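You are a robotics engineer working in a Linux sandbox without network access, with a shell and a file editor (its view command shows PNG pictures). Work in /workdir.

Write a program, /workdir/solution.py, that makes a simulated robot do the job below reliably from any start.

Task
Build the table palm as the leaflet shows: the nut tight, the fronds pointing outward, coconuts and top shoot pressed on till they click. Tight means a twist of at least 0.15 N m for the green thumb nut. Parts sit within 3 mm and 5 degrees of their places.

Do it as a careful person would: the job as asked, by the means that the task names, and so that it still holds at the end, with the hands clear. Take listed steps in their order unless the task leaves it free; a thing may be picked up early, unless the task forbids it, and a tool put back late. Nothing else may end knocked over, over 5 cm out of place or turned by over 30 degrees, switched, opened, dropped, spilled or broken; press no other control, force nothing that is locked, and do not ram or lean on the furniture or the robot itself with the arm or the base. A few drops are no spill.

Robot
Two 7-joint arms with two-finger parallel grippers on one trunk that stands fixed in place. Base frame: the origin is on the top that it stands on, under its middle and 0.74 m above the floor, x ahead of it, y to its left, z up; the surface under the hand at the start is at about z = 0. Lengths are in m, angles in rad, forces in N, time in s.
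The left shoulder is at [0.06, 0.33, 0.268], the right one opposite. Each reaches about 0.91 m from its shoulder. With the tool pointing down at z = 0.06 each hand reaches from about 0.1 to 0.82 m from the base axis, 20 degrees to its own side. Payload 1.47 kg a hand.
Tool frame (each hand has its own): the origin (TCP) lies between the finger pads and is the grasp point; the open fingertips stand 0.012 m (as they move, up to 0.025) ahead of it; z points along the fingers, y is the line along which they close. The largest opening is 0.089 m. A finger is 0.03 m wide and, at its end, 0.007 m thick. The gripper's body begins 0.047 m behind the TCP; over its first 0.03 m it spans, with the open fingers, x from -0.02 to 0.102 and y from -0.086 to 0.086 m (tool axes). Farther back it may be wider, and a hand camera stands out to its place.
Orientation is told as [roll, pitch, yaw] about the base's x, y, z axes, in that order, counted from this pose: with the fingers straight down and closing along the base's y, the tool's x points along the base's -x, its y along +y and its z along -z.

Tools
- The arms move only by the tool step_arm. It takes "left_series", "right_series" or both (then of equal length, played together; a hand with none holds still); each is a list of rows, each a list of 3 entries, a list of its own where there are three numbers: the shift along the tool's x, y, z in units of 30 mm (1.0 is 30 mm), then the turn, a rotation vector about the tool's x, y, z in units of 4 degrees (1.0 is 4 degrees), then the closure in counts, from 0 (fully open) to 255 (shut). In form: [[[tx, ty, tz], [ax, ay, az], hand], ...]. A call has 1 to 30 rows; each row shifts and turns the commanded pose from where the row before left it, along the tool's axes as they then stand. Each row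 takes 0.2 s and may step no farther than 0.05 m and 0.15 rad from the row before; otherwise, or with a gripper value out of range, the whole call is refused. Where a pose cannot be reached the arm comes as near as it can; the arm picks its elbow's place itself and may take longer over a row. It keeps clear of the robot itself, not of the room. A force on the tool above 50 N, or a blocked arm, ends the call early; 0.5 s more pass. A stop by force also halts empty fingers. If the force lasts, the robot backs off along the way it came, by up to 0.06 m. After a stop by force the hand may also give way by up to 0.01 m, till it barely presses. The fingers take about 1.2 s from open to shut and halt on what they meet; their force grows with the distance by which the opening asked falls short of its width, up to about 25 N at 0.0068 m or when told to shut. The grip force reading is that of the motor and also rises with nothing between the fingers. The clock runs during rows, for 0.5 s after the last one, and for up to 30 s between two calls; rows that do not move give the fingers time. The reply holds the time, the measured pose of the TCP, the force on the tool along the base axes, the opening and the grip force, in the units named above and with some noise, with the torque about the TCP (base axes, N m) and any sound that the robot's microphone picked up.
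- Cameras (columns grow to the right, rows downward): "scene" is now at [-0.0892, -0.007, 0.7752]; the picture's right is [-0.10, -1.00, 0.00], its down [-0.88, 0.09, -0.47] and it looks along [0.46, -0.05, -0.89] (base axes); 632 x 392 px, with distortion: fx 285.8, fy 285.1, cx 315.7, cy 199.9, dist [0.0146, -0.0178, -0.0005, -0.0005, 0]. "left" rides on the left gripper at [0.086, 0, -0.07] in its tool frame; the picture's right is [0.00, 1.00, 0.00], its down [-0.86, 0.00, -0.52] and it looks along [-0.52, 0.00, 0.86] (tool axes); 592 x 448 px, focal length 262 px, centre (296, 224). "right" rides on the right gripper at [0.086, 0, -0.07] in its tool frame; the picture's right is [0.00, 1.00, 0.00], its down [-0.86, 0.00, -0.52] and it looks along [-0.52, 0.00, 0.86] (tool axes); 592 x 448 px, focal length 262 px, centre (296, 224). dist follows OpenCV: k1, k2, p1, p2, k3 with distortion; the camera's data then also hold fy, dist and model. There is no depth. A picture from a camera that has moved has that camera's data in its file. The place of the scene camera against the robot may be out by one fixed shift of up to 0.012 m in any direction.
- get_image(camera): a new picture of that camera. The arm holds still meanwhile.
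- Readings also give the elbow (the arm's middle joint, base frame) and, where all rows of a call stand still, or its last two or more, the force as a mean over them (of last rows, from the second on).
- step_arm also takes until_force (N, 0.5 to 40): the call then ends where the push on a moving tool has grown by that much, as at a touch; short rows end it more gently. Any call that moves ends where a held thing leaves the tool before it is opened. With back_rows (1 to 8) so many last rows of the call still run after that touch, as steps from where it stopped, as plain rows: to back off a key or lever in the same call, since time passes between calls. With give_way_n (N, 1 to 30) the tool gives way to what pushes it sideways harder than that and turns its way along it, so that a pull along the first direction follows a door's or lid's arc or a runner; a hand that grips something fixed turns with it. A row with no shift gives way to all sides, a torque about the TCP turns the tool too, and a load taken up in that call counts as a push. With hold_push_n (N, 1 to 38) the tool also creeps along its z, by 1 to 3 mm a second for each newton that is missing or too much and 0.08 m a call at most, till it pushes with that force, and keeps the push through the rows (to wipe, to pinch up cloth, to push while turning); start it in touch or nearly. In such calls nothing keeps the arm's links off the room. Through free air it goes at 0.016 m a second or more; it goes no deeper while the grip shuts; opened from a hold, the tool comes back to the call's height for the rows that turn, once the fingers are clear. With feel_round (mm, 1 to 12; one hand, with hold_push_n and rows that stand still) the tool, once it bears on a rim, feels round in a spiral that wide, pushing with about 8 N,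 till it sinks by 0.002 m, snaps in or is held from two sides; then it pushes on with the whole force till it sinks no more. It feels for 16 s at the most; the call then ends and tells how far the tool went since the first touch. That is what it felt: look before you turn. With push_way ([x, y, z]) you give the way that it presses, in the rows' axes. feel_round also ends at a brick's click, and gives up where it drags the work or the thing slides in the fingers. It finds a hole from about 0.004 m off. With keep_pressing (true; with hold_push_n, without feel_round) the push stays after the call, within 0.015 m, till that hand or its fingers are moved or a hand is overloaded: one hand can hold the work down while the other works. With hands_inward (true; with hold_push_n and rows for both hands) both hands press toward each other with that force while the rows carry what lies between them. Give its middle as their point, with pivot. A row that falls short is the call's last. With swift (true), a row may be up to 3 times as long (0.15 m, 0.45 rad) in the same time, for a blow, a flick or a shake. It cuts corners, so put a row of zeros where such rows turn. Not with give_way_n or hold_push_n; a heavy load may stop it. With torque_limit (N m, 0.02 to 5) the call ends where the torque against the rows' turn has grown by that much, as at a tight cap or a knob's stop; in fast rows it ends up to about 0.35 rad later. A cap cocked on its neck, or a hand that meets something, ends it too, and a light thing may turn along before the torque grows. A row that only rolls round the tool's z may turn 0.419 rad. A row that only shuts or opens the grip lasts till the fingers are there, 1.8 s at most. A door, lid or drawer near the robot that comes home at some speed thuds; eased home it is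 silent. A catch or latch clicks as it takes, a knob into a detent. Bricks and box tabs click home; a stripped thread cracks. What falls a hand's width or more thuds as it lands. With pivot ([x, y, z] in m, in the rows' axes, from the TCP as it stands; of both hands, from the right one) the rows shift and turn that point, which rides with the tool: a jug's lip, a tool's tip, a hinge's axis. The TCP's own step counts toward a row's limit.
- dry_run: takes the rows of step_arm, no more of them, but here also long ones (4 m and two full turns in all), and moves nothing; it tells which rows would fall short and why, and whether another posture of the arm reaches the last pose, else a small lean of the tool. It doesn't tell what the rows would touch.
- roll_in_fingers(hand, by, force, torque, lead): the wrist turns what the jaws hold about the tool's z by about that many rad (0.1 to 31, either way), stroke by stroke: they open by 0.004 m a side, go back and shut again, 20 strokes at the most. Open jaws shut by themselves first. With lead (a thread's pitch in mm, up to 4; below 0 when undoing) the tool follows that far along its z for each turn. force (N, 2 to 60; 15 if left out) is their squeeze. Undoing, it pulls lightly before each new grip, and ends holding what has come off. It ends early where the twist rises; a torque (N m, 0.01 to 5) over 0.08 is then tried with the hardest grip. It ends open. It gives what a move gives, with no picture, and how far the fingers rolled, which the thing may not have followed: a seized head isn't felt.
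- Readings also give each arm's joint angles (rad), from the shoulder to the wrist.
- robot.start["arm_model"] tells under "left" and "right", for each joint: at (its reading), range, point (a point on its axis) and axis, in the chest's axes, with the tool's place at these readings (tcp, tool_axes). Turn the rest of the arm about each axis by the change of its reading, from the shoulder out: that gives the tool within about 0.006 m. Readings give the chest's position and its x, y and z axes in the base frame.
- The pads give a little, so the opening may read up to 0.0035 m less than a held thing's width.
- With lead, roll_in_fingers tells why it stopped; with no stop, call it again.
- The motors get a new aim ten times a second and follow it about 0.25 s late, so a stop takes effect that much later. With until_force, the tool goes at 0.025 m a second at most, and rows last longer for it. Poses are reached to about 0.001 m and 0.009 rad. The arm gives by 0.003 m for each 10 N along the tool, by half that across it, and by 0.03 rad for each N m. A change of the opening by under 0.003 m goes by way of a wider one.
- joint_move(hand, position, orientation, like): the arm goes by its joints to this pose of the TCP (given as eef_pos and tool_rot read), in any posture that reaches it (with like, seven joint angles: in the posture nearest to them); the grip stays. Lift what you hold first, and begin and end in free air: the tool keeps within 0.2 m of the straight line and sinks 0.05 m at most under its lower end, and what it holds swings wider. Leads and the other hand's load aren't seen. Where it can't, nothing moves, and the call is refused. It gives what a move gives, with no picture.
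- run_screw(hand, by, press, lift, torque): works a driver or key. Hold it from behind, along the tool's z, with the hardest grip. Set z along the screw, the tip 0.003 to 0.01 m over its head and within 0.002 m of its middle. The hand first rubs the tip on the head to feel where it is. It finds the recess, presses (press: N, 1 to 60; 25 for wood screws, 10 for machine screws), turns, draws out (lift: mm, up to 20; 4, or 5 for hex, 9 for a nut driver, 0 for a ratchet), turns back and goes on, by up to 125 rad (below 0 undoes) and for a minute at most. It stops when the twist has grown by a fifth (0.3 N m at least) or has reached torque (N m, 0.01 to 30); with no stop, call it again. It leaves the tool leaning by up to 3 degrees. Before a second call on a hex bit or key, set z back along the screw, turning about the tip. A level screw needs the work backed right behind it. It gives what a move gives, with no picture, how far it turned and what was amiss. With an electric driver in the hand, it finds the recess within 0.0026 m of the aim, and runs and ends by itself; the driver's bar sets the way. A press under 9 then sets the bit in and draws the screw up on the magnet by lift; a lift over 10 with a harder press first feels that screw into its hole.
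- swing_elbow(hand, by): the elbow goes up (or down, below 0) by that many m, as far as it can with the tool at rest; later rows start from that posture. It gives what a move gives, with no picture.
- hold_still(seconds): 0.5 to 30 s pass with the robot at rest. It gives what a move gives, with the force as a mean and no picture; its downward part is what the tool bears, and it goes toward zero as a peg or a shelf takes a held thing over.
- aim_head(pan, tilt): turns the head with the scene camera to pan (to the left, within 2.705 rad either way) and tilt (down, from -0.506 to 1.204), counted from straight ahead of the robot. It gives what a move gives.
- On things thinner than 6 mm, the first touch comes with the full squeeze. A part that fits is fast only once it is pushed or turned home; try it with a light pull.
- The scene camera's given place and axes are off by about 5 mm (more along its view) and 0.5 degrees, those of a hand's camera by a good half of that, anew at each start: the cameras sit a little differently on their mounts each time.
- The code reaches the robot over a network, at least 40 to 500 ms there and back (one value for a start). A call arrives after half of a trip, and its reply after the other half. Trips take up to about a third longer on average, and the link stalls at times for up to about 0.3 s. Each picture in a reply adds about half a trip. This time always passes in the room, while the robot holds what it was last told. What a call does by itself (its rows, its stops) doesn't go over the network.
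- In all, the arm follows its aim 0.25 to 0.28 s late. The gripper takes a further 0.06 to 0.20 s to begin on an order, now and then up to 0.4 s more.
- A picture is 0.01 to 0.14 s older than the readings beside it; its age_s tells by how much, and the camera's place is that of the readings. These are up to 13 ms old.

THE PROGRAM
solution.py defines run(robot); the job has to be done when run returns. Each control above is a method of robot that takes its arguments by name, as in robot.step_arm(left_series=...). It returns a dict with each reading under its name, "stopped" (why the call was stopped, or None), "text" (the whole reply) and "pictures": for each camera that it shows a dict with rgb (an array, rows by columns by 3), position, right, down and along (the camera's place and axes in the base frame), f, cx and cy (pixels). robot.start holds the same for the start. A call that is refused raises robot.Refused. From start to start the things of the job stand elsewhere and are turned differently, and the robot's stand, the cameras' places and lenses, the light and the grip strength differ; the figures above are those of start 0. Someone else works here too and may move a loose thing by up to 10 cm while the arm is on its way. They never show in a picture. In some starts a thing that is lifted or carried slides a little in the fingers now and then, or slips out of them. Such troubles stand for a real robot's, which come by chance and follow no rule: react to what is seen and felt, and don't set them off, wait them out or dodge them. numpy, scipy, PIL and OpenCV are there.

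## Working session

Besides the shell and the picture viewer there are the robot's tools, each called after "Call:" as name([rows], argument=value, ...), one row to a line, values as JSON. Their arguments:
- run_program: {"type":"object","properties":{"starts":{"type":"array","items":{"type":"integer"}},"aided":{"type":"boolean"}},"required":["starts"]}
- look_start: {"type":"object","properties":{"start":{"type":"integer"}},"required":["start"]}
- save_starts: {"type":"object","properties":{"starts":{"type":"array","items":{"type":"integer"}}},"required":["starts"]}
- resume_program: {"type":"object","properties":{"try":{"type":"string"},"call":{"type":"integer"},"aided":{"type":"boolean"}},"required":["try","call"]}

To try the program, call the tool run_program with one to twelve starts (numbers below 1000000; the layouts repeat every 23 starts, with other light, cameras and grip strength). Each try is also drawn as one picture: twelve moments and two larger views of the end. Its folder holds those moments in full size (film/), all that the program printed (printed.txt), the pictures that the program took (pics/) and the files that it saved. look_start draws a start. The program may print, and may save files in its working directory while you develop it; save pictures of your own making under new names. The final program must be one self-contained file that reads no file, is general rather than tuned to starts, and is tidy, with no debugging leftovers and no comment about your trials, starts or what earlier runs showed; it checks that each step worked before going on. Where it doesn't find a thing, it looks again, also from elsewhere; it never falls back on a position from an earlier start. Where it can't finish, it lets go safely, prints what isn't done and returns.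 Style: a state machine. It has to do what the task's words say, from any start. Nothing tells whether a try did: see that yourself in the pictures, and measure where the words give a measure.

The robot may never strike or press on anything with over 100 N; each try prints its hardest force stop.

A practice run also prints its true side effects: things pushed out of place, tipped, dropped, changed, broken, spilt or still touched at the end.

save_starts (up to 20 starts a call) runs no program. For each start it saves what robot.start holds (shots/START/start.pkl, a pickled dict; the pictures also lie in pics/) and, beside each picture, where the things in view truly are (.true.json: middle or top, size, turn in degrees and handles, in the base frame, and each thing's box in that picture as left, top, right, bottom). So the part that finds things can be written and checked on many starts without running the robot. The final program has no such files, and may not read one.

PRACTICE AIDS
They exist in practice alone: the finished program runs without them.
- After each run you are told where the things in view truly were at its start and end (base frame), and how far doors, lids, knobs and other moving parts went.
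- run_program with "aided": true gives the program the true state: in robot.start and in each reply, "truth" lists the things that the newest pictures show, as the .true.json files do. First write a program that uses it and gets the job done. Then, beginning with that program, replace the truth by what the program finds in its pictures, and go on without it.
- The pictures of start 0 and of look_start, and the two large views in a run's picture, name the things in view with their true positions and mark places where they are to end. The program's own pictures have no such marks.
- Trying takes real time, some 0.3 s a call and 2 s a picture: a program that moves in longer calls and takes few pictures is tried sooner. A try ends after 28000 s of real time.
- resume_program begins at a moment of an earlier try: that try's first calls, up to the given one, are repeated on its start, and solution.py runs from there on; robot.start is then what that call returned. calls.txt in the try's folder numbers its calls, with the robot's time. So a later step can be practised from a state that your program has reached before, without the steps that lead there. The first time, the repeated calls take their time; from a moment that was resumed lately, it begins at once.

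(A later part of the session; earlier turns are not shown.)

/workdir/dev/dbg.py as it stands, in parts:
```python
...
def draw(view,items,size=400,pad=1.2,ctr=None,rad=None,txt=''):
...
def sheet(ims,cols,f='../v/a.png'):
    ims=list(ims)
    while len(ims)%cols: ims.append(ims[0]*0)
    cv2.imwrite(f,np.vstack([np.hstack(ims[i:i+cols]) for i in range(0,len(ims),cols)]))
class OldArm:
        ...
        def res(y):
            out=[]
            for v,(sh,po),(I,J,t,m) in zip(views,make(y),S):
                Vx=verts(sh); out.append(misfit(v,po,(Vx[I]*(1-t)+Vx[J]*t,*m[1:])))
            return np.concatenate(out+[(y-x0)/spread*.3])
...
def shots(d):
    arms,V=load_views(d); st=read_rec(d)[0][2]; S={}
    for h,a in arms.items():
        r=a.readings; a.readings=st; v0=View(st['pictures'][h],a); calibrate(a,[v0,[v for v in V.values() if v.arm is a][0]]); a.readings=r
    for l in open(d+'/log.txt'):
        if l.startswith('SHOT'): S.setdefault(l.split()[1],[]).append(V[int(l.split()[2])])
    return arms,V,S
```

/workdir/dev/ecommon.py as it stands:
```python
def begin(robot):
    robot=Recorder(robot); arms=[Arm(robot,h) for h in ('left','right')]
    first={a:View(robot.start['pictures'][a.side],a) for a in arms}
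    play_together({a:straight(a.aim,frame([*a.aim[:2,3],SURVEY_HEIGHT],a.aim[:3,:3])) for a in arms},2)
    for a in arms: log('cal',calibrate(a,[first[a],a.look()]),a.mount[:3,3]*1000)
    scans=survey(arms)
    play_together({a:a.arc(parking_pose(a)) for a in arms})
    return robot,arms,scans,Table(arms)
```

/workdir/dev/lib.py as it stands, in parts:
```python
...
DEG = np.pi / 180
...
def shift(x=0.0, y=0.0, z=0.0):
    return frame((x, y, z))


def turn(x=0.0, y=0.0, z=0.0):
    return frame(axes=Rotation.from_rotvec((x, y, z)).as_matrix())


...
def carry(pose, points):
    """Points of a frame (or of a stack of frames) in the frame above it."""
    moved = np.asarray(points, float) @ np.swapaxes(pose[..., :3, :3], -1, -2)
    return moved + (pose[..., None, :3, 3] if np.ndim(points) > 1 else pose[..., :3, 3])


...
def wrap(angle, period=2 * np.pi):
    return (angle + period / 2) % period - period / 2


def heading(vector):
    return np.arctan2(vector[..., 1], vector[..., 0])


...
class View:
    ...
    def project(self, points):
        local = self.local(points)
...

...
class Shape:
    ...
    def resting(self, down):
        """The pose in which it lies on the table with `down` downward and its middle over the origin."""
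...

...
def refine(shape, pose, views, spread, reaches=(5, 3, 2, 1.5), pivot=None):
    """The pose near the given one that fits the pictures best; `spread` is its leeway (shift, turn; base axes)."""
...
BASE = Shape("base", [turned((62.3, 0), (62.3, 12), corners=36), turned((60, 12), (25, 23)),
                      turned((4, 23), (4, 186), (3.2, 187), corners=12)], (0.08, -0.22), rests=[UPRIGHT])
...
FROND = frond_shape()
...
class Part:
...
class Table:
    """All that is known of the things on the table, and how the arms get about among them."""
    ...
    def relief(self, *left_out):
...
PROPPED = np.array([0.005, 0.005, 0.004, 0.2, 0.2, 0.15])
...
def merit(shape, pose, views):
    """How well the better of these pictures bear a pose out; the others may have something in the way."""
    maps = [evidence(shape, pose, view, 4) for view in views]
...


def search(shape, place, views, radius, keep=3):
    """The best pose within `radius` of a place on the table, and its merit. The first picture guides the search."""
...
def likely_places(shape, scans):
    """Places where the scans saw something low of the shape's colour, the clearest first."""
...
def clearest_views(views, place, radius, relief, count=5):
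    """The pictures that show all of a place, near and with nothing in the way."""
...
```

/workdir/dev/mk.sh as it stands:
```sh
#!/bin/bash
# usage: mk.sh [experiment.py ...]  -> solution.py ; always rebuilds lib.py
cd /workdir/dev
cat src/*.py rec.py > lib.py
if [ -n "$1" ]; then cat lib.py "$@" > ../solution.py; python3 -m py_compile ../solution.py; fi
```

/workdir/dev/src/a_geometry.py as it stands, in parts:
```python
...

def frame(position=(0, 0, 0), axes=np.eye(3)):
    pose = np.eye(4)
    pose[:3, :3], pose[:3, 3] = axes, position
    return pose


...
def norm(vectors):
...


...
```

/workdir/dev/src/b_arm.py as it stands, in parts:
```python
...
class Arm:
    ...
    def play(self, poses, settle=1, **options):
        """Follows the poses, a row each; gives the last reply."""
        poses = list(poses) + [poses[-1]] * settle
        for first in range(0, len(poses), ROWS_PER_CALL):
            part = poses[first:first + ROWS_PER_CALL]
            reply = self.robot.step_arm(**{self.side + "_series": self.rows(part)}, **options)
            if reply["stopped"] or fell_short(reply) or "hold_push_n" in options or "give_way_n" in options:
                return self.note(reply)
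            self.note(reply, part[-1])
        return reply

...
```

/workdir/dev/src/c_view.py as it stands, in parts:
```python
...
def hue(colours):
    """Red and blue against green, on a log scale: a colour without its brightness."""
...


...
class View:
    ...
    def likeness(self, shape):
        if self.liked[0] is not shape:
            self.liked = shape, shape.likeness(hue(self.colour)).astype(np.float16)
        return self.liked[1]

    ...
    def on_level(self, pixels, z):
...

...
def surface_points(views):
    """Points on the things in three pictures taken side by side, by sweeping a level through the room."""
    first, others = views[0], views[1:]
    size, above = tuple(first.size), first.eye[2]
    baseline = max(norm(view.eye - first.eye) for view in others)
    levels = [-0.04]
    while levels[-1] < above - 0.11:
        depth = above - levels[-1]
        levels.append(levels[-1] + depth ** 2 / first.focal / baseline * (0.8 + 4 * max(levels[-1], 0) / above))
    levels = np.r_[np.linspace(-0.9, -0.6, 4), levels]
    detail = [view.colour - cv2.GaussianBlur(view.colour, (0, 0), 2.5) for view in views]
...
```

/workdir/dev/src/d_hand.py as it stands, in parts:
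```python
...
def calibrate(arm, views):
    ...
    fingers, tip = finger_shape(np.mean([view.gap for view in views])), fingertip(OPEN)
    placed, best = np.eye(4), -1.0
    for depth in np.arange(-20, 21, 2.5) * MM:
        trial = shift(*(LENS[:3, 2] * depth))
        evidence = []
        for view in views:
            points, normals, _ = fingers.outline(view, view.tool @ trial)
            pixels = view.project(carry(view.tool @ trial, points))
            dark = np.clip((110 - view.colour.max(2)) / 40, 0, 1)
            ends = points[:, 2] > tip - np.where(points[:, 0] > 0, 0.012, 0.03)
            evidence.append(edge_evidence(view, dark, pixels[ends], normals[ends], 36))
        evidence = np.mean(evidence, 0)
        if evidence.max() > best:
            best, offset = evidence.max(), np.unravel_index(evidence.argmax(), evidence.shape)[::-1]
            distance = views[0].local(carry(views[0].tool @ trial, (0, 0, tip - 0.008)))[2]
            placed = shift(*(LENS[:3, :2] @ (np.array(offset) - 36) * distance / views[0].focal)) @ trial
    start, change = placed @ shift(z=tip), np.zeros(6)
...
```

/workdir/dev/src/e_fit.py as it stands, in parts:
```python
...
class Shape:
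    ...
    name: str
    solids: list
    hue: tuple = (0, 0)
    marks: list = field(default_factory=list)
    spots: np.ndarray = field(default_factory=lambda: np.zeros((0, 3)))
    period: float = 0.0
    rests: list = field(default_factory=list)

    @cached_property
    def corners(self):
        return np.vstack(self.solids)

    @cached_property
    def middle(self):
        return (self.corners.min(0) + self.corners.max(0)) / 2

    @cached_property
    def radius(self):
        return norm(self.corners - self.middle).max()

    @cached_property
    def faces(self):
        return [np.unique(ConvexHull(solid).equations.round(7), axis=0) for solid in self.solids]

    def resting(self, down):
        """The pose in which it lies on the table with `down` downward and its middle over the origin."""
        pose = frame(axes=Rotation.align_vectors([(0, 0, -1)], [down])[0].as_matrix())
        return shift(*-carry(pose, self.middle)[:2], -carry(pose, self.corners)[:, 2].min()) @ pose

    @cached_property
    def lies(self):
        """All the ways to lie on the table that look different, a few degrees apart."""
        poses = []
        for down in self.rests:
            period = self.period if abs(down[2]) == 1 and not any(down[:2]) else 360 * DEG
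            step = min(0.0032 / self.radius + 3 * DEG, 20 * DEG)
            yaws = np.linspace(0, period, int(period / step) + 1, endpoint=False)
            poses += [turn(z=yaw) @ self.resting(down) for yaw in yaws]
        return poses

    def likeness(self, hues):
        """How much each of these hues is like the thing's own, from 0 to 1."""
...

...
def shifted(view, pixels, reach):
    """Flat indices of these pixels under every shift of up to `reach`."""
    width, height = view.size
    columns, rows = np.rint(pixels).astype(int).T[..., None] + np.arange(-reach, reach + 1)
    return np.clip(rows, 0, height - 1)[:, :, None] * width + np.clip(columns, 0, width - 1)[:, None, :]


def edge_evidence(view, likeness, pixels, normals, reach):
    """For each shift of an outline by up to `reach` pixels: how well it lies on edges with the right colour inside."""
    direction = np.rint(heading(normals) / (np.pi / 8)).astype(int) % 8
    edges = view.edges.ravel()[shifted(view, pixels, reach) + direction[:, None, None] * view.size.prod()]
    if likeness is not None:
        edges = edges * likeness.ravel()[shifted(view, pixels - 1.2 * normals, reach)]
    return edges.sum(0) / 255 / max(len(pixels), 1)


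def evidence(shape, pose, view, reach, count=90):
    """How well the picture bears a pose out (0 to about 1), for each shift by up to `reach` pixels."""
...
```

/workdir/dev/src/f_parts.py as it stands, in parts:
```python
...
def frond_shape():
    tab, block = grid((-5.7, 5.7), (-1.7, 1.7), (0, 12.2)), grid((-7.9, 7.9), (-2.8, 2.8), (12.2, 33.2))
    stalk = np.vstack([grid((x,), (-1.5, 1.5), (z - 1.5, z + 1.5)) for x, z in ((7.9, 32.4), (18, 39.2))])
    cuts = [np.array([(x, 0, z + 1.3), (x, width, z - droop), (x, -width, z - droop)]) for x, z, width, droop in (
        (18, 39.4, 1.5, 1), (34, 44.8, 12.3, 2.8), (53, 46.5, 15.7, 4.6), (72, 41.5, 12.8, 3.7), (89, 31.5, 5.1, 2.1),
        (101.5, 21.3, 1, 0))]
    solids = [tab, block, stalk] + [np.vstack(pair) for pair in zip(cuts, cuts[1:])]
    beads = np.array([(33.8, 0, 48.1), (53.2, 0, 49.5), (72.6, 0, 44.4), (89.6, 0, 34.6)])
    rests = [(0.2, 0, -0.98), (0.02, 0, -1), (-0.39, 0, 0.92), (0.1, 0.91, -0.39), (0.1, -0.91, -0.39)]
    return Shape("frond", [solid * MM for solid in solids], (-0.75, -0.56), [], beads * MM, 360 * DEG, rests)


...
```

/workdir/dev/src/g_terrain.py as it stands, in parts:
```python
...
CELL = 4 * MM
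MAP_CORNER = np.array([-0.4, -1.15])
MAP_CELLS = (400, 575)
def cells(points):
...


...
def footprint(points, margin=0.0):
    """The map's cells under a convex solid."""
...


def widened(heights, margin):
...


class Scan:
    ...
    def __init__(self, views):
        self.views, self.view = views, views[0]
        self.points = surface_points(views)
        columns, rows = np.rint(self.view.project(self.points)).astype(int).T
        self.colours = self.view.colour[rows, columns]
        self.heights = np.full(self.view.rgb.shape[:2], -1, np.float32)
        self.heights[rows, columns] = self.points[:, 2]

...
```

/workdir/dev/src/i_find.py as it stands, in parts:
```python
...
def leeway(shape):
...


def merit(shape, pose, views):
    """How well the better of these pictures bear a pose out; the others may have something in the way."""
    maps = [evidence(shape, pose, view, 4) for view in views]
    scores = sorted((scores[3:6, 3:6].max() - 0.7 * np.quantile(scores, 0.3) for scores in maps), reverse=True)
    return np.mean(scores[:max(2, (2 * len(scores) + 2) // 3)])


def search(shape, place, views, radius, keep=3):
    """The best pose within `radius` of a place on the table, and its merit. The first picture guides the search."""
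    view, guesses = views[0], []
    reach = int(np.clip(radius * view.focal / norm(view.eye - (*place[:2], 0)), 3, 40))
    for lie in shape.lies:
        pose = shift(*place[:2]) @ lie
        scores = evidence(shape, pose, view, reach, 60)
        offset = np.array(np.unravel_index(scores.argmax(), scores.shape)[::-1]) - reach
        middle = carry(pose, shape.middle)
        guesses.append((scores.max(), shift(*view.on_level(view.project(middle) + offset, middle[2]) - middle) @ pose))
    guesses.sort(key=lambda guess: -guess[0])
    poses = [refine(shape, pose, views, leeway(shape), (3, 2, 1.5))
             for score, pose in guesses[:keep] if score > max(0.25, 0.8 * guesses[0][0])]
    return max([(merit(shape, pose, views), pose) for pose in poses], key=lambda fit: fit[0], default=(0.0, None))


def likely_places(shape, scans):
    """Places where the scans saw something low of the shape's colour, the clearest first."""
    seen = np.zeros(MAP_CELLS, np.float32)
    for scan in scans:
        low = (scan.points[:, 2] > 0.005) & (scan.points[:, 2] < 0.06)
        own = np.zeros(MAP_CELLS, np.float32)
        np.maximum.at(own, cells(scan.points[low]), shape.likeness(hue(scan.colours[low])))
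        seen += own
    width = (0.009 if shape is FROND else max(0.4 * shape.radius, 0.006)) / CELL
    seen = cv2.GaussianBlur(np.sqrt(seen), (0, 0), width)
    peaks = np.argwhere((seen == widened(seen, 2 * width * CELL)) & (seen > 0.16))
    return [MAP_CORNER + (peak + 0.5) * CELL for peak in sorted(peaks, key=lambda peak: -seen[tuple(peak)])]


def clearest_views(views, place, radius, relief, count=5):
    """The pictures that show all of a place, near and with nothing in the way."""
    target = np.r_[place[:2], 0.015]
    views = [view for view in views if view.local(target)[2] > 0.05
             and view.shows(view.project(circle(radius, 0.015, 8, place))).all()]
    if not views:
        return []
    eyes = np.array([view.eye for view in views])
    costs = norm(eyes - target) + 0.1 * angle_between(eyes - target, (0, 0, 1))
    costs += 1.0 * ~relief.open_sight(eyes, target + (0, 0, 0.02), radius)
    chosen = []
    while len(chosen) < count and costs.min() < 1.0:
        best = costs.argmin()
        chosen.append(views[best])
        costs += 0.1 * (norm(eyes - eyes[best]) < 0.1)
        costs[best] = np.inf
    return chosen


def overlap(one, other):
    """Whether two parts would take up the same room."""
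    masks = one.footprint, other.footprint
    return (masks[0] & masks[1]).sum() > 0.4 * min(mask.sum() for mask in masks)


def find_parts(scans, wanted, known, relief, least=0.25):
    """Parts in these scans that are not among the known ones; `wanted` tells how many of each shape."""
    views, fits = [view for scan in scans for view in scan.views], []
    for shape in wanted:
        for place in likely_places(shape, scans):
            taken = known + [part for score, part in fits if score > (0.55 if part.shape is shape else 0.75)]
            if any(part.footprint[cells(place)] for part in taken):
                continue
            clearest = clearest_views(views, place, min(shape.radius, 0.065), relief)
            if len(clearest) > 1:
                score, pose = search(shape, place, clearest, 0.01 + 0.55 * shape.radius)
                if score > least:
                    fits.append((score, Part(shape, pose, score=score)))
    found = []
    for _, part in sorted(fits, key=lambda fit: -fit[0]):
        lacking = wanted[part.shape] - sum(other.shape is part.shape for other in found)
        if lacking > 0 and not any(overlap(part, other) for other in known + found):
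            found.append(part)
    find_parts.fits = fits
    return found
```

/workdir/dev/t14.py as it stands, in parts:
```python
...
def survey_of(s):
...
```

View /workdir/v/a.png

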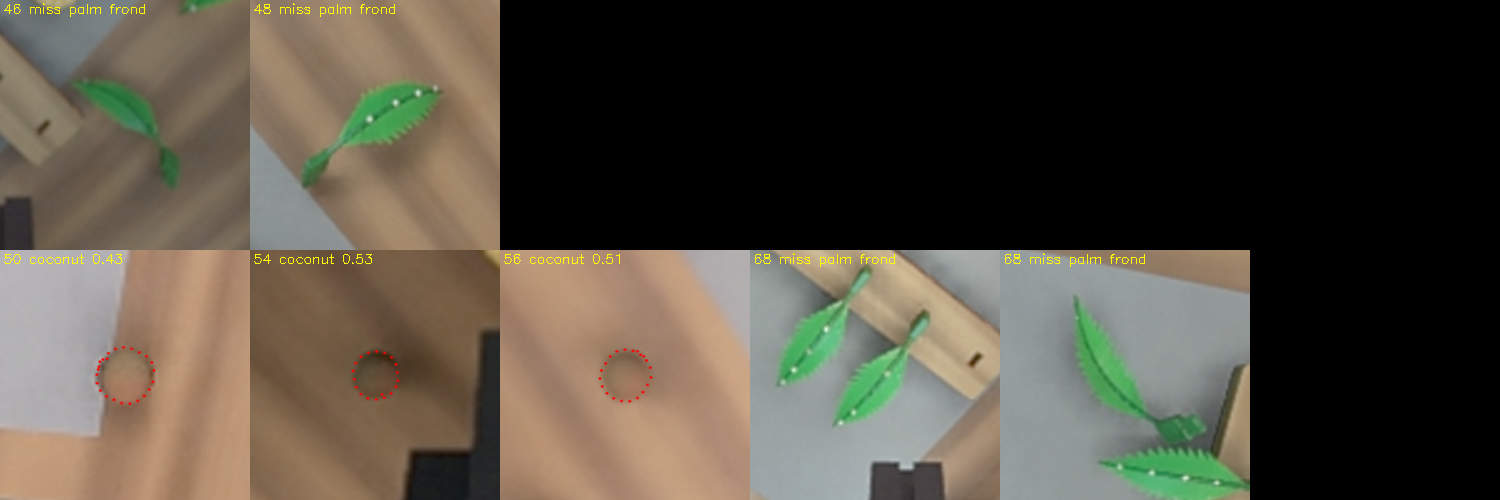

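```bash
cd /workdir/dev; cat > t23.py <<'E'
from t14 import *
arms,V,S=shots('../runs/011_start0'); vs=S['fup']; res=[]
for dx in (-.39,-.2,0):
  for dy in (-.4,-.2,.2,.4):
    for yaw in range(0,360,15):
        po=shift(.112,.132)@turn(z=yaw*DEG)@FROND.resting((dx,dy,.9))
        if abs(wrap(heading(po[:3,0])))>.3: continue
        po=refine(FROND,po,vs,PROPPED*2,(14,10,6,4,2,1.5)); res.append((merit(FROND,po,vs),po))
sc,po=max(res,key=lambda r:r[0]); print(sc, -po[2,:3],carry(po,FROND.corners)[:,2].min(),carry(po,FROND.middle))
ims=[draw(v,[(FROND,po)],380) for v in vs[:4]]
arms,V,scans=survey_of(49); vs=list(V.values()); T=Table(arms);R=T.relief()
print(likely_places(BASE,scans))
for sc in scans:
    P=sc.points[abs(sc.points[:,2])<.015]; print(np.quantile(P[:,2],[.1,.5,.9])*1000,end='')
for p in likely_places(BASE,scans):
    cv=clearest_views(vs,p,.065,R); s,po=search(BASE,p,cv,.07); print(p,len(cv),s)
from t6 import mosaic
p=np.array([.31,.42]); cv=clearest_views(vs,p,.03,R)
ims+=[draw(v,[],380,ctr=v.project(np.r_[p,0]),rad=150) for v in cv[:4]]
sheet(ims,4)
E
python3 t23.py 2>&1 | cut -c1-570
```

```text
0.315 [-0.086  -0.3672  0.9262] -0.0002822602050352799 [0.1127 0.1326 0.0221]
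[array([0.47 , 0.292]), array([0.39 , 0.684]), array([ 0.346, -0.056]), array([ 0.514, -0.3  ]), array([0.098, 0.2  ]), array([ 0.05 , -0.048])]
[-4.7954  1.6067 12.3883][-1.9692  2.2829 12.8304][-0.4163  2.6233 12.6831][-4.9529  0.4027  9.6523][-0.1532  3.8154 12.6019][-3.2856  2.1362  7.7297][-4.0563  2.1614  5.7635][-8.5182 -0.1779  4.9179][-7.6914 -0.2159  6.7957][-4.7041  0.7274 11.6336][-5.9469 -0.0057  7.0178][-4.8461  0.5757  4.8278][0.47  0.292] 5 0.08984
[0.39  0.684] 5 0.0724
[ 0.346 -0.056] 5 0.0
[ 0.514 -0.3  ] 5 0.0
[0.098 0.2  ] 5 0.0
[ 0.05  -0.048] 5 0.0
```

View /workdir/v/a.png

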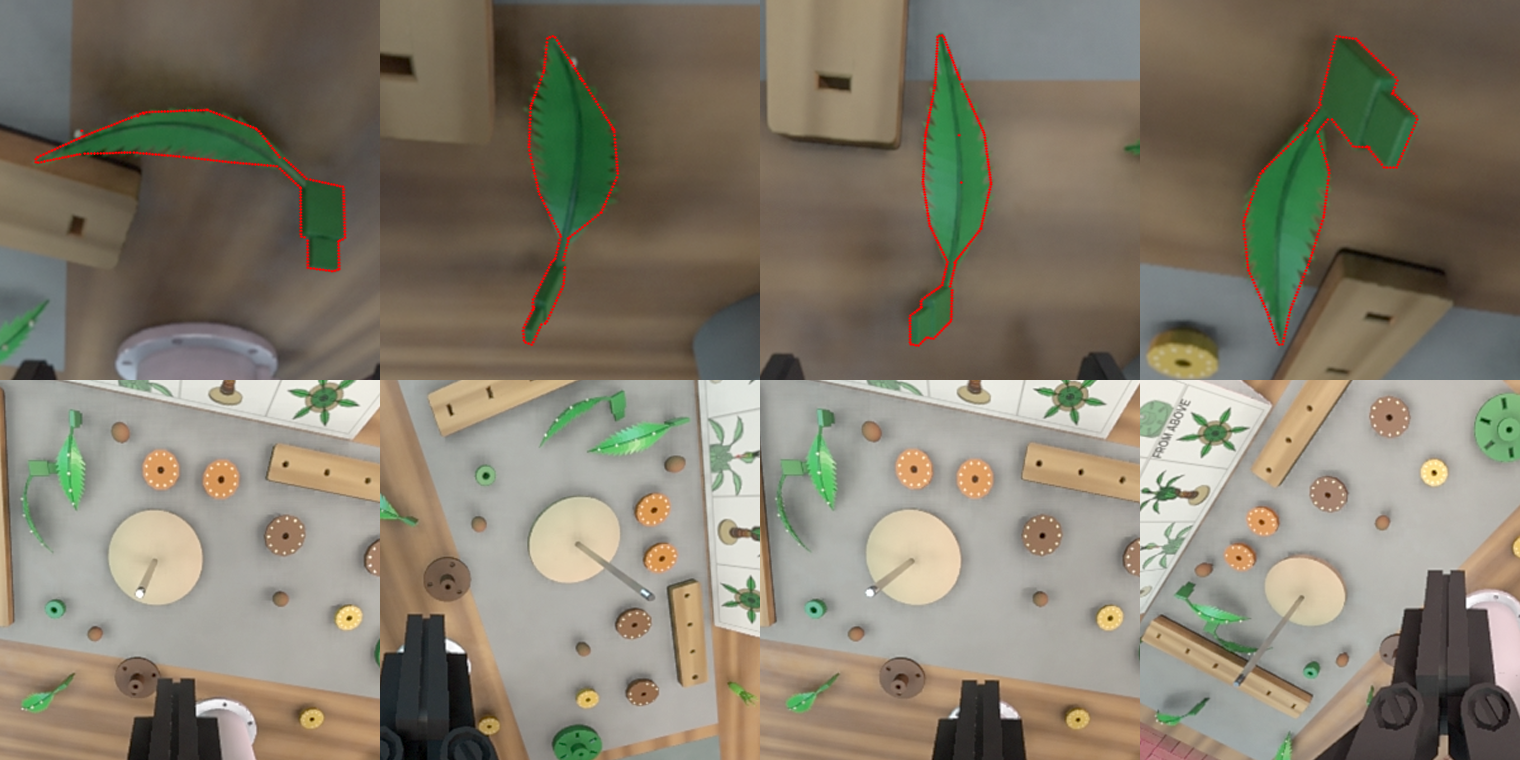

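```bash
cd /workdir/dev; python3 - <<'E'
s=open('src/f_parts.py').read()
s=s.replace("rests = [(0.2, 0, -0.98), (0.02, 0, -1), (-0.39, 0, 0.92), (0.1, 0.91, -0.39), (0.1, -0.91, -0.39)]",
"rests = [(0.2, 0, -0.98), (0.02, 0, -1), (-0.09, 0.37, 0.93), (-0.09, -0.37, 0.93), (0.1, 0.91, -0.39),\n             (0.1, -0.91, -0.39)]")
open('src/f_parts.py','w').write(s)
s=open('src/c_view.py').read()
s=s.replace('''    @cached_property
    def colour(self):''','''    @cached_property
    def halved(self):
        half = object.__new__(View)
        half.arm, half.gap, half.told, half.tool, half.liked = self.arm, self.gap, self.told, self.tool, (None, None)
        half.size, half.focal, half.centre = self.size // 2, self.focal / 2, (self.centre - 0.5) / 2
        half.rgb = cv2.resize(self.rgb, tuple(half.size), interpolation=cv2.INTER_AREA)
        return half

    def coarse(self, place):
        """The picture at a size that gives about a millimetre a pixel at this place."""
        return self.halved if norm(self.eye - place) < 0.21 else self

    @cached_property
    def colour(self):''')
s=s.replace("shape.likeness(hue(self.colour)).astype(np.float16)","np.uint8(255 * np.sqrt(shape.likeness(hue(self.colour))))")
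open('src/c_view.py','w').write(s)
s=open('src/e_fit.py').read()
s=s.replace('''    if likeness is not None:
        edges = edges * likeness.ravel()[shifted(view, pixels - 1.2 * normals, reach)]
    return edges.sum(0) / 255 / max(len(pixels), 1)''','''    inside = 255 if likeness is None else likeness.ravel()[shifted(view, pixels - 1.2 * normals, reach)]
    return (edges.astype(np.uint16) * inside).sum(0, dtype=np.int32) / 255 ** 2 / max(len(pixels), 1)''')
s=s.replace('''        """All the ways to lie on the table that look different, a few degrees apart."""
        poses = []
''','''        """For each of its rests, the poses that look different, a few degrees apart."""
        poses = []
''')
s=s.replace("poses += [turn(z=yaw) @ self.resting(down) for yaw in yaws]","poses.append([turn(z=yaw) @ self.resting(down) for yaw in yaws])")
s=s.replace("columns, rows = np.rint(pixels).astype(int).T[..., None] + np.arange(-reach, reach + 1)","columns, rows = np.rint(pixels).astype(int).T[..., None] + np.arange(-reach, reach + 1)")
open('src/e_fit.py','w').write(s)
s=open('src/d_hand.py').read()
s=s.replace("dark = np.clip((110 - view.colour.max(2)) / 40, 0, 1)","dark = np.uint8(255 * np.clip((110 - view.colour.max(2)) / 40, 0, 1))")
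open('src/d_hand.py','w').write(s)
s=open('src/i_find.py').read()
a=s.index('def merit'); b=s.index('def clearest_views')
s=s[:a]+'''def merit(shape, pose, views):
    """How well the better of these pictures bear a pose out; the others may have something in the way."""
    maps = [evidence(shape, pose, view.coarse(pose[:3, 3]), 4) for view in views]
    scores = sorted((scores[3:6, 3:6].max() - 0.7 * np.quantile(scores, 0.3) for scores in maps), reverse=True)
    return float(np.mean(scores[:max(2, (2 * len(scores) + 2) // 3)]))


def best_shift(shape, pose, view, radius):
    """The pose shifted level, by up to about `radius`, to where a picture bears it out best; and how well."""
    middle = carry(pose, shape.middle)
    view = view.coarse(middle)
    reach = int(np.clip(radius * view.focal / norm(view.eye - middle), 3, 40))
    scores = evidence(shape, pose, view, reach, 60)
    offset = np.array(np.unravel_index(scores.argmax(), scores.shape)[::-1]) - reach
    return scores.max(), shift(*view.on_level(view.project(middle) + offset, middle[2]) - middle) @ pose


def search(shape, place, views, radius, rests=slice(None)):
    """The best pose within `radius` of a place on the table, and its merit. The first picture guides the search."""
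    guesses = []
    for lies in shape.lies[rests]:
        guesses += sorted((best_shift(shape, shift(*place[:2]) @ lie, views[0], radius) for lie in lies), key=first)[-2:]
    least = max(0.28, 0.8 * max(map(first, guesses), default=0))
    coarse = [view.coarse((*place[:2], 0)) for view in views]
    poses = [refine(shape, pose, coarse, leeway(shape), (3, 2, 1.5))
             for score, pose in sorted(guesses, key=first)[-5:] if score > least]
    return max([(merit(shape, pose, views), pose) for pose in poses], key=first, default=(0.0, None))


def likely_places(shape, scans):
    """Places where the scans saw something low of the shape's colour, the clearest first."""
    seen = np.zeros(MAP_CELLS, np.float32)
    for scan in scans:
        low = (scan.points[:, 2] > scan.level + 0.007) & (scan.points[:, 2] < 0.06)
        own = np.zeros(MAP_CELLS, np.float32)
        np.maximum.at(own, cells(scan.points[low]), shape.likeness(hue(scan.colours[low])))
        seen += own
    width = 0.009 if shape in (FROND, BASE) else max(0.4 * shape.radius, 0.006)
    seen = np.sqrt(seen)
    if shape is BASE:
        distance = np.hypot(*np.mgrid[-18:19, -18:19]) * CELL
        rim, inside = np.abs(distance - 0.062) < 0.006, distance < 0.046
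        seen = cv2.filter2D(seen, -1, rim / rim.sum() - inside / inside.sum())
    seen = cv2.GaussianBlur(seen, (0, 0), 1 if shape is BASE else width / CELL)
    peaks = np.argwhere((seen == widened(seen, 2 * width)) & (seen > 0.16))
    return [MAP_CORNER + (peak + 0.5) * CELL for peak in sorted(peaks, key=lambda peak: -seen[tuple(peak)])]


'''+s[b:]
a=s.index('def find_parts')
s=s[:a]+'''def find_parts(scans, wanted, known, relief):
    """Parts in these scans that are not among the known ones; `wanted` tells how many of each shape."""
    views, fits, found = [view for scan in scans for view in scan.views], [], []
    for rests in (slice(1), slice(1, None)):
        for shape in wanted:
            for place in likely_places(shape, scans)[:12 if shape is BASE else 200]:
                sure = [part for part in found if part.score > SURE]
                if sum(part.shape is shape for part in sure) == wanted[shape] and rests.start:
                    break
                if any(norm(part.middle[:2] - place) < part.shape.radius and part.footprint[cells(place)]
                       for part in known + sure):
                    continue
                clearest = clearest_views(views, place, min(shape.radius, 0.065), relief)
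                radius = 0.012 if shape is BASE else 0.01 + 0.55 * shape.radius
                score, pose = search(shape, place, clearest, radius, rests) if clearest else (0, None)
                if score > LIKELY:
                    fits.append(Part(shape, pose, score=score))
                    found = best_of(fits, wanted, known)
    find_parts.fits = [(p.score, p) for p in fits]
    return found


def best_of(fits, wanted, known):
    """The best fits that leave each other room, no more of a shape than wanted."""
    chosen = []
    for part in sorted(fits, key=lambda fit: -fit.score):
        lacking = wanted[part.shape] - sum(other.shape is part.shape for other in chosen)
        if lacking > 0 and not any(overlap(part, other) for other in known + chosen):
            chosen.append(part)
    return chosen
'''
s=s.replace('''    masks = one.footprint, other.footprint
''','''    if norm(one.middle[:2] - other.middle[:2]) > one.shape.radius + other.shape.radius:
        return False
    masks = one.footprint, other.footprint
''')
s=s.replace("LYING = ","LIKELY, SURE = 0.28, 0.58\nLYING = ")
open('src/i_find.py','w').write(s)
s=open('src/a_geometry.py').read()
s=s.replace("def frame(","def first(pair):\n    return pair[0]\n\n\ndef frame(",1)
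open('src/a_geometry.py','w').write(s)
s=open('src/g_terrain.py').read()
s=s.replace("        self.heights = np.full(self.view","        self.level = np.median(np.r_[0, self.points[np.abs(self.points[:, 2]) < 0.008, 2]])\n        self.heights = np.full(self.view")
open('src/g_terrain.py','w').write(s)
s=open('src/c_view.py').read()
s=s.replace("first, others = views[0], views[1:]","main, others = views[0], views[1:]").replace("first.","main.")
open('src/c_view.py','w').write(s)
s=open('src/b_arm.py').read()
s=s.replace("for first in range","for begin in range").replace("poses[first:first +","poses[begin:begin +")
open('src/b_arm.py','w').write(s)
E
sed -i 's/first={/first_={/; s/first\[a\]/first_[a]/' ecommon.py
./mk.sh; (python3 t22.py a 46 48 49 60 & python3 t22.py b 50 54 56 68; wait)
```

```text
46 20 16s [] to0.40 ba0.43 fr0.55 co0.56 fr0.59 co0.62 fr0.64
    rejected [('coconut', 0.36), ('coconut', 0.35), ('coconut', 0.35), ('coconut', 0.34)]
48 20 30s [] to0.40 cr0.47 ba0.50 co0.50 fr0.55 fr0.56 fr0.61
    rejected [('coconut', 0.42), ('coconut', 0.41), ('coconut', 0.39), ('coconut', 0.39)]
49 20 13s [] to0.36 ba0.48 fr0.59 co0.65 cr0.66 fr0.67 co0.68
    rejected [('coconut', 0.41), ('coconut', 0.38), ('coconut', 0.35), ('coconut', 0.34)]
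60 20 24s [] to0.41 fr0.44 ba0.45 co0.50 cr0.56 fr0.59 co0.66
    rejected [('coconut', 0.41), ('coconut', 0.41), ('coconut', 0.4), ('coconut', 0.39)]
50 20 25s [] to0.38 co0.45 ba0.52 co0.53 fr0.60 cr0.64 fr0.65
    rejected [('coconut', 0.41), ('coconut', 0.4), ('coconut', 0.4), ('coconut', 0.38)]
54 20 31s [] to0.39 ba0.54 fr0.56 co0.56 la0.57 fr0.58 cr0.58
    rejected [('large ring', 0.44), ('large ring', 0.39), ('coconut', 0.38), ('coconut', 0.37)]
56 20 27s [] to0.30 ba0.46 co0.51 co0.52 nu0.56 fr0.57 co0.59
    rejected [('coconut', 0.41), ('coconut', 0.41), ('coconut', 0.39), ('coconut', 0.37)]
68 19 13s [('frond', 1)] to0.40 ba0.51 fr0.55 la0.61 fr0.61 fr0.65 cr0.66
    rejected [('coconut', 0.38), ('coconut', 0.36), ('coconut', 0.36), ('coconut', 0.35)]
    miss palm frond [0.24  0.238 0.029] 2 views 5 cand 5 6 score 0.61
```

```bash
cd /workdir/dev; sed -i 's/radius = 0.012 if shape is BASE else 0.01 + 0.55 \* shape.radius/radius = {BASE: 0.012, FROND: 0.026}.get(shape, 0.01 + 0.55 * shape.radius)/; s/LIKELY, SURE = 0.28, 0.58/LIKELY, SURE = 0.25, 0.58/' src/i_find.py; ./mk.sh; ls ../runs/004_start0/pics ../runs/005_start0/pics ../runs/002_start1/pics | head -40; cat > t24.py <<'E'
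from dbg import *
arms,V,S=shots('../runs/011_start0')
ims=[]
for n,v in V.items():
    w=(v.rgb.min(2)>150).mean()
    ims.append((w,n))
ims.sort(reverse=True); print(ims[:6])
sheet([cv2.resize(V[n].rgb[::-1,::-1,::-1],None,fx=1.3,fy=1.3,interpolation=cv2.INTER_CUBIC) for w,n in ims[:4]],2)
E
python3 t24.py
```

```text
../runs/002_start1/pics:
000_left.json
000_left.png
000_right.json
000_right.png
000_scene.json
000_scene.png

../runs/004_start0/pics:
000_left.json
000_left.png
000_right.json
000_right.png
000_scene.json
000_scene.png
002_left.json
002_left.png
005_left.json
005_left.png
007_left.json
007_left.png
012_left.json
012_left.png
016_left.json
016_left.png
018_left.json
018_left.png
023_right.json
023_right.png
027_right.json
027_right.png
031_right.json
031_right.png
034_right.json
034_right.png
035_scene.json
035_scene.png

../runs/005_start0/pics:
000_left.json
[(np.float64(0.31115769787644787), 58), (np.float64(0.27726079874517373), 52), (np.float64(0.25658708373552125), 55), (np.float64(0.2010097430019305), 37), (np.float64(0.19413232987451737), 34), (np.float64(0.14457272562741313), 3)]
```

View /workdir/v/a.png

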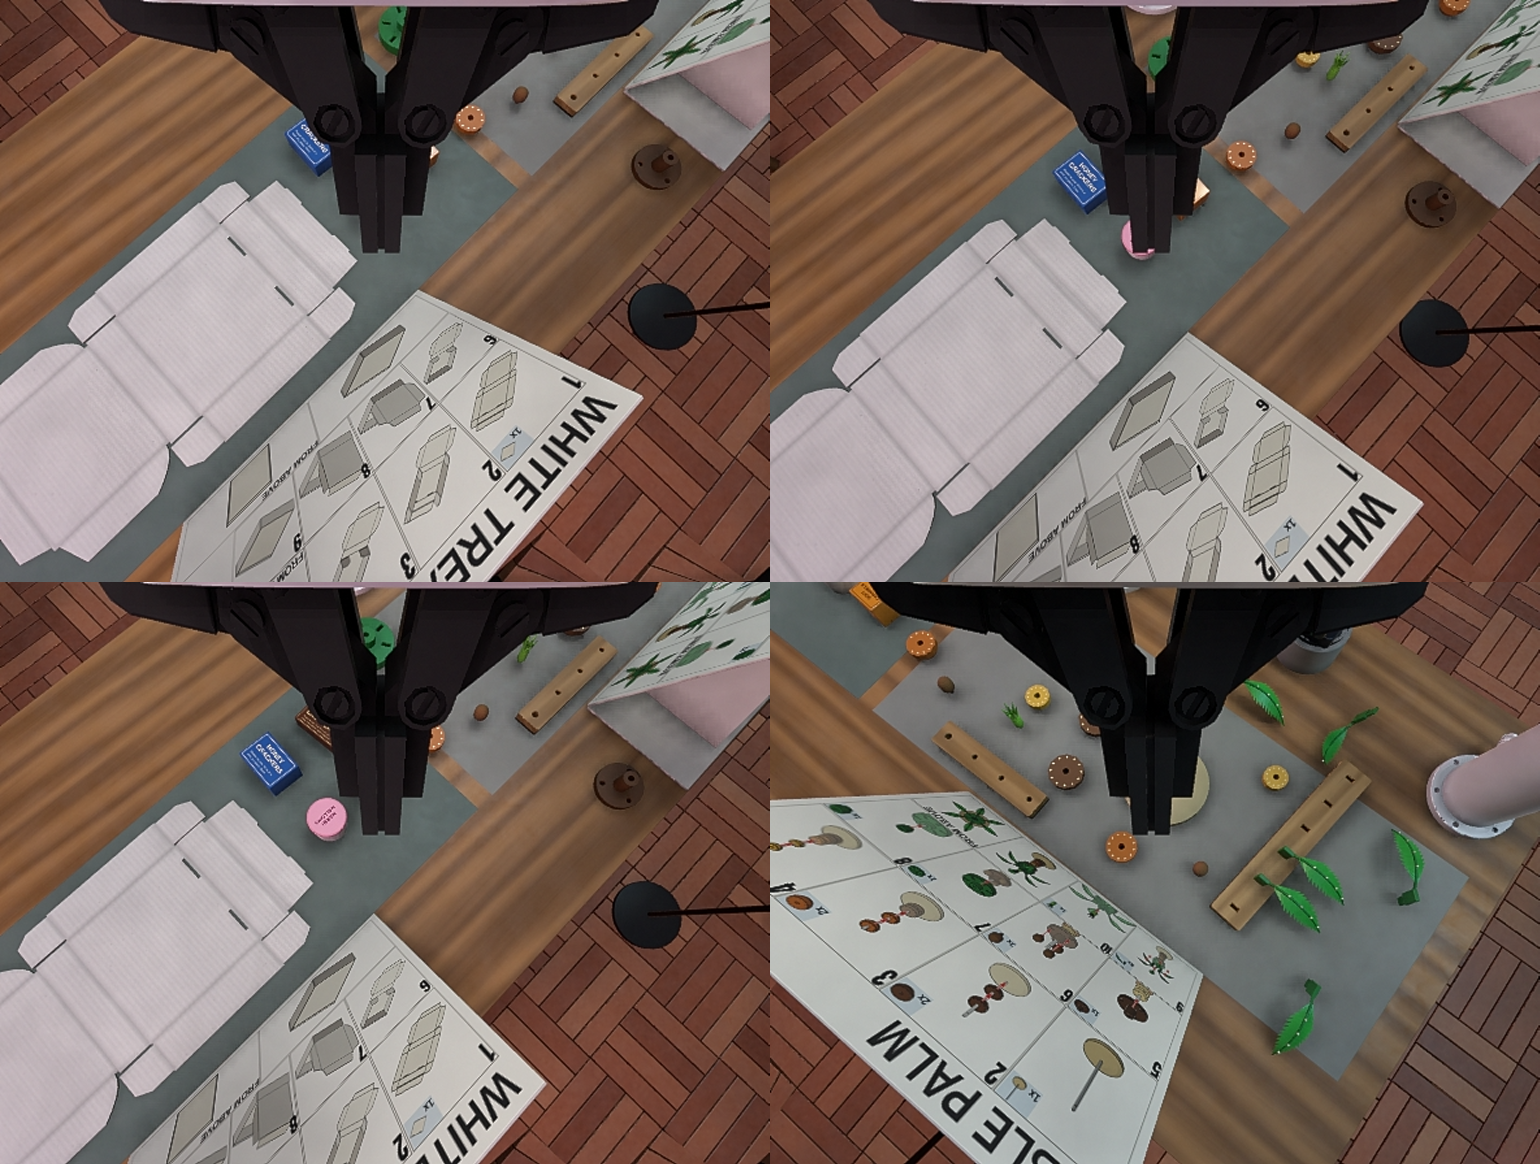

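```bash
cd /workdir/dev; python3 - <<'E'
import cv2,glob,numpy as np
fs=sorted(glob.glob('../runs/004_start0/pics/0*_left.png')+glob.glob('../runs/004_start0/pics/0*_right.png')); print([f.split('/')[-1] for f in fs])
w=[(cv2.imread(f).min(2)>140).mean() for f in fs]; print(np.round(w,2))
k=np.argsort(w)[::-1][:2]
cv2.imwrite('../v/a.png',np.hstack([cv2.resize(cv2.imread(fs[i])[::-1,::-1],None,fx=1.6,fy=1.6,interpolation=cv2.INTER_CUBIC) for i in k]))
E
```

```text
['000_left.png', '000_right.png', '002_left.png', '005_left.png', '007_left.png', '012_left.png', '016_left.png', '018_left.png', '023_right.png', '027_right.png', '031_right.png', '034_right.png']
[0.24 0.17 0.1  0.02 0.   0.06 0.11 0.27 0.03 0.   0.04 0.  ]
```

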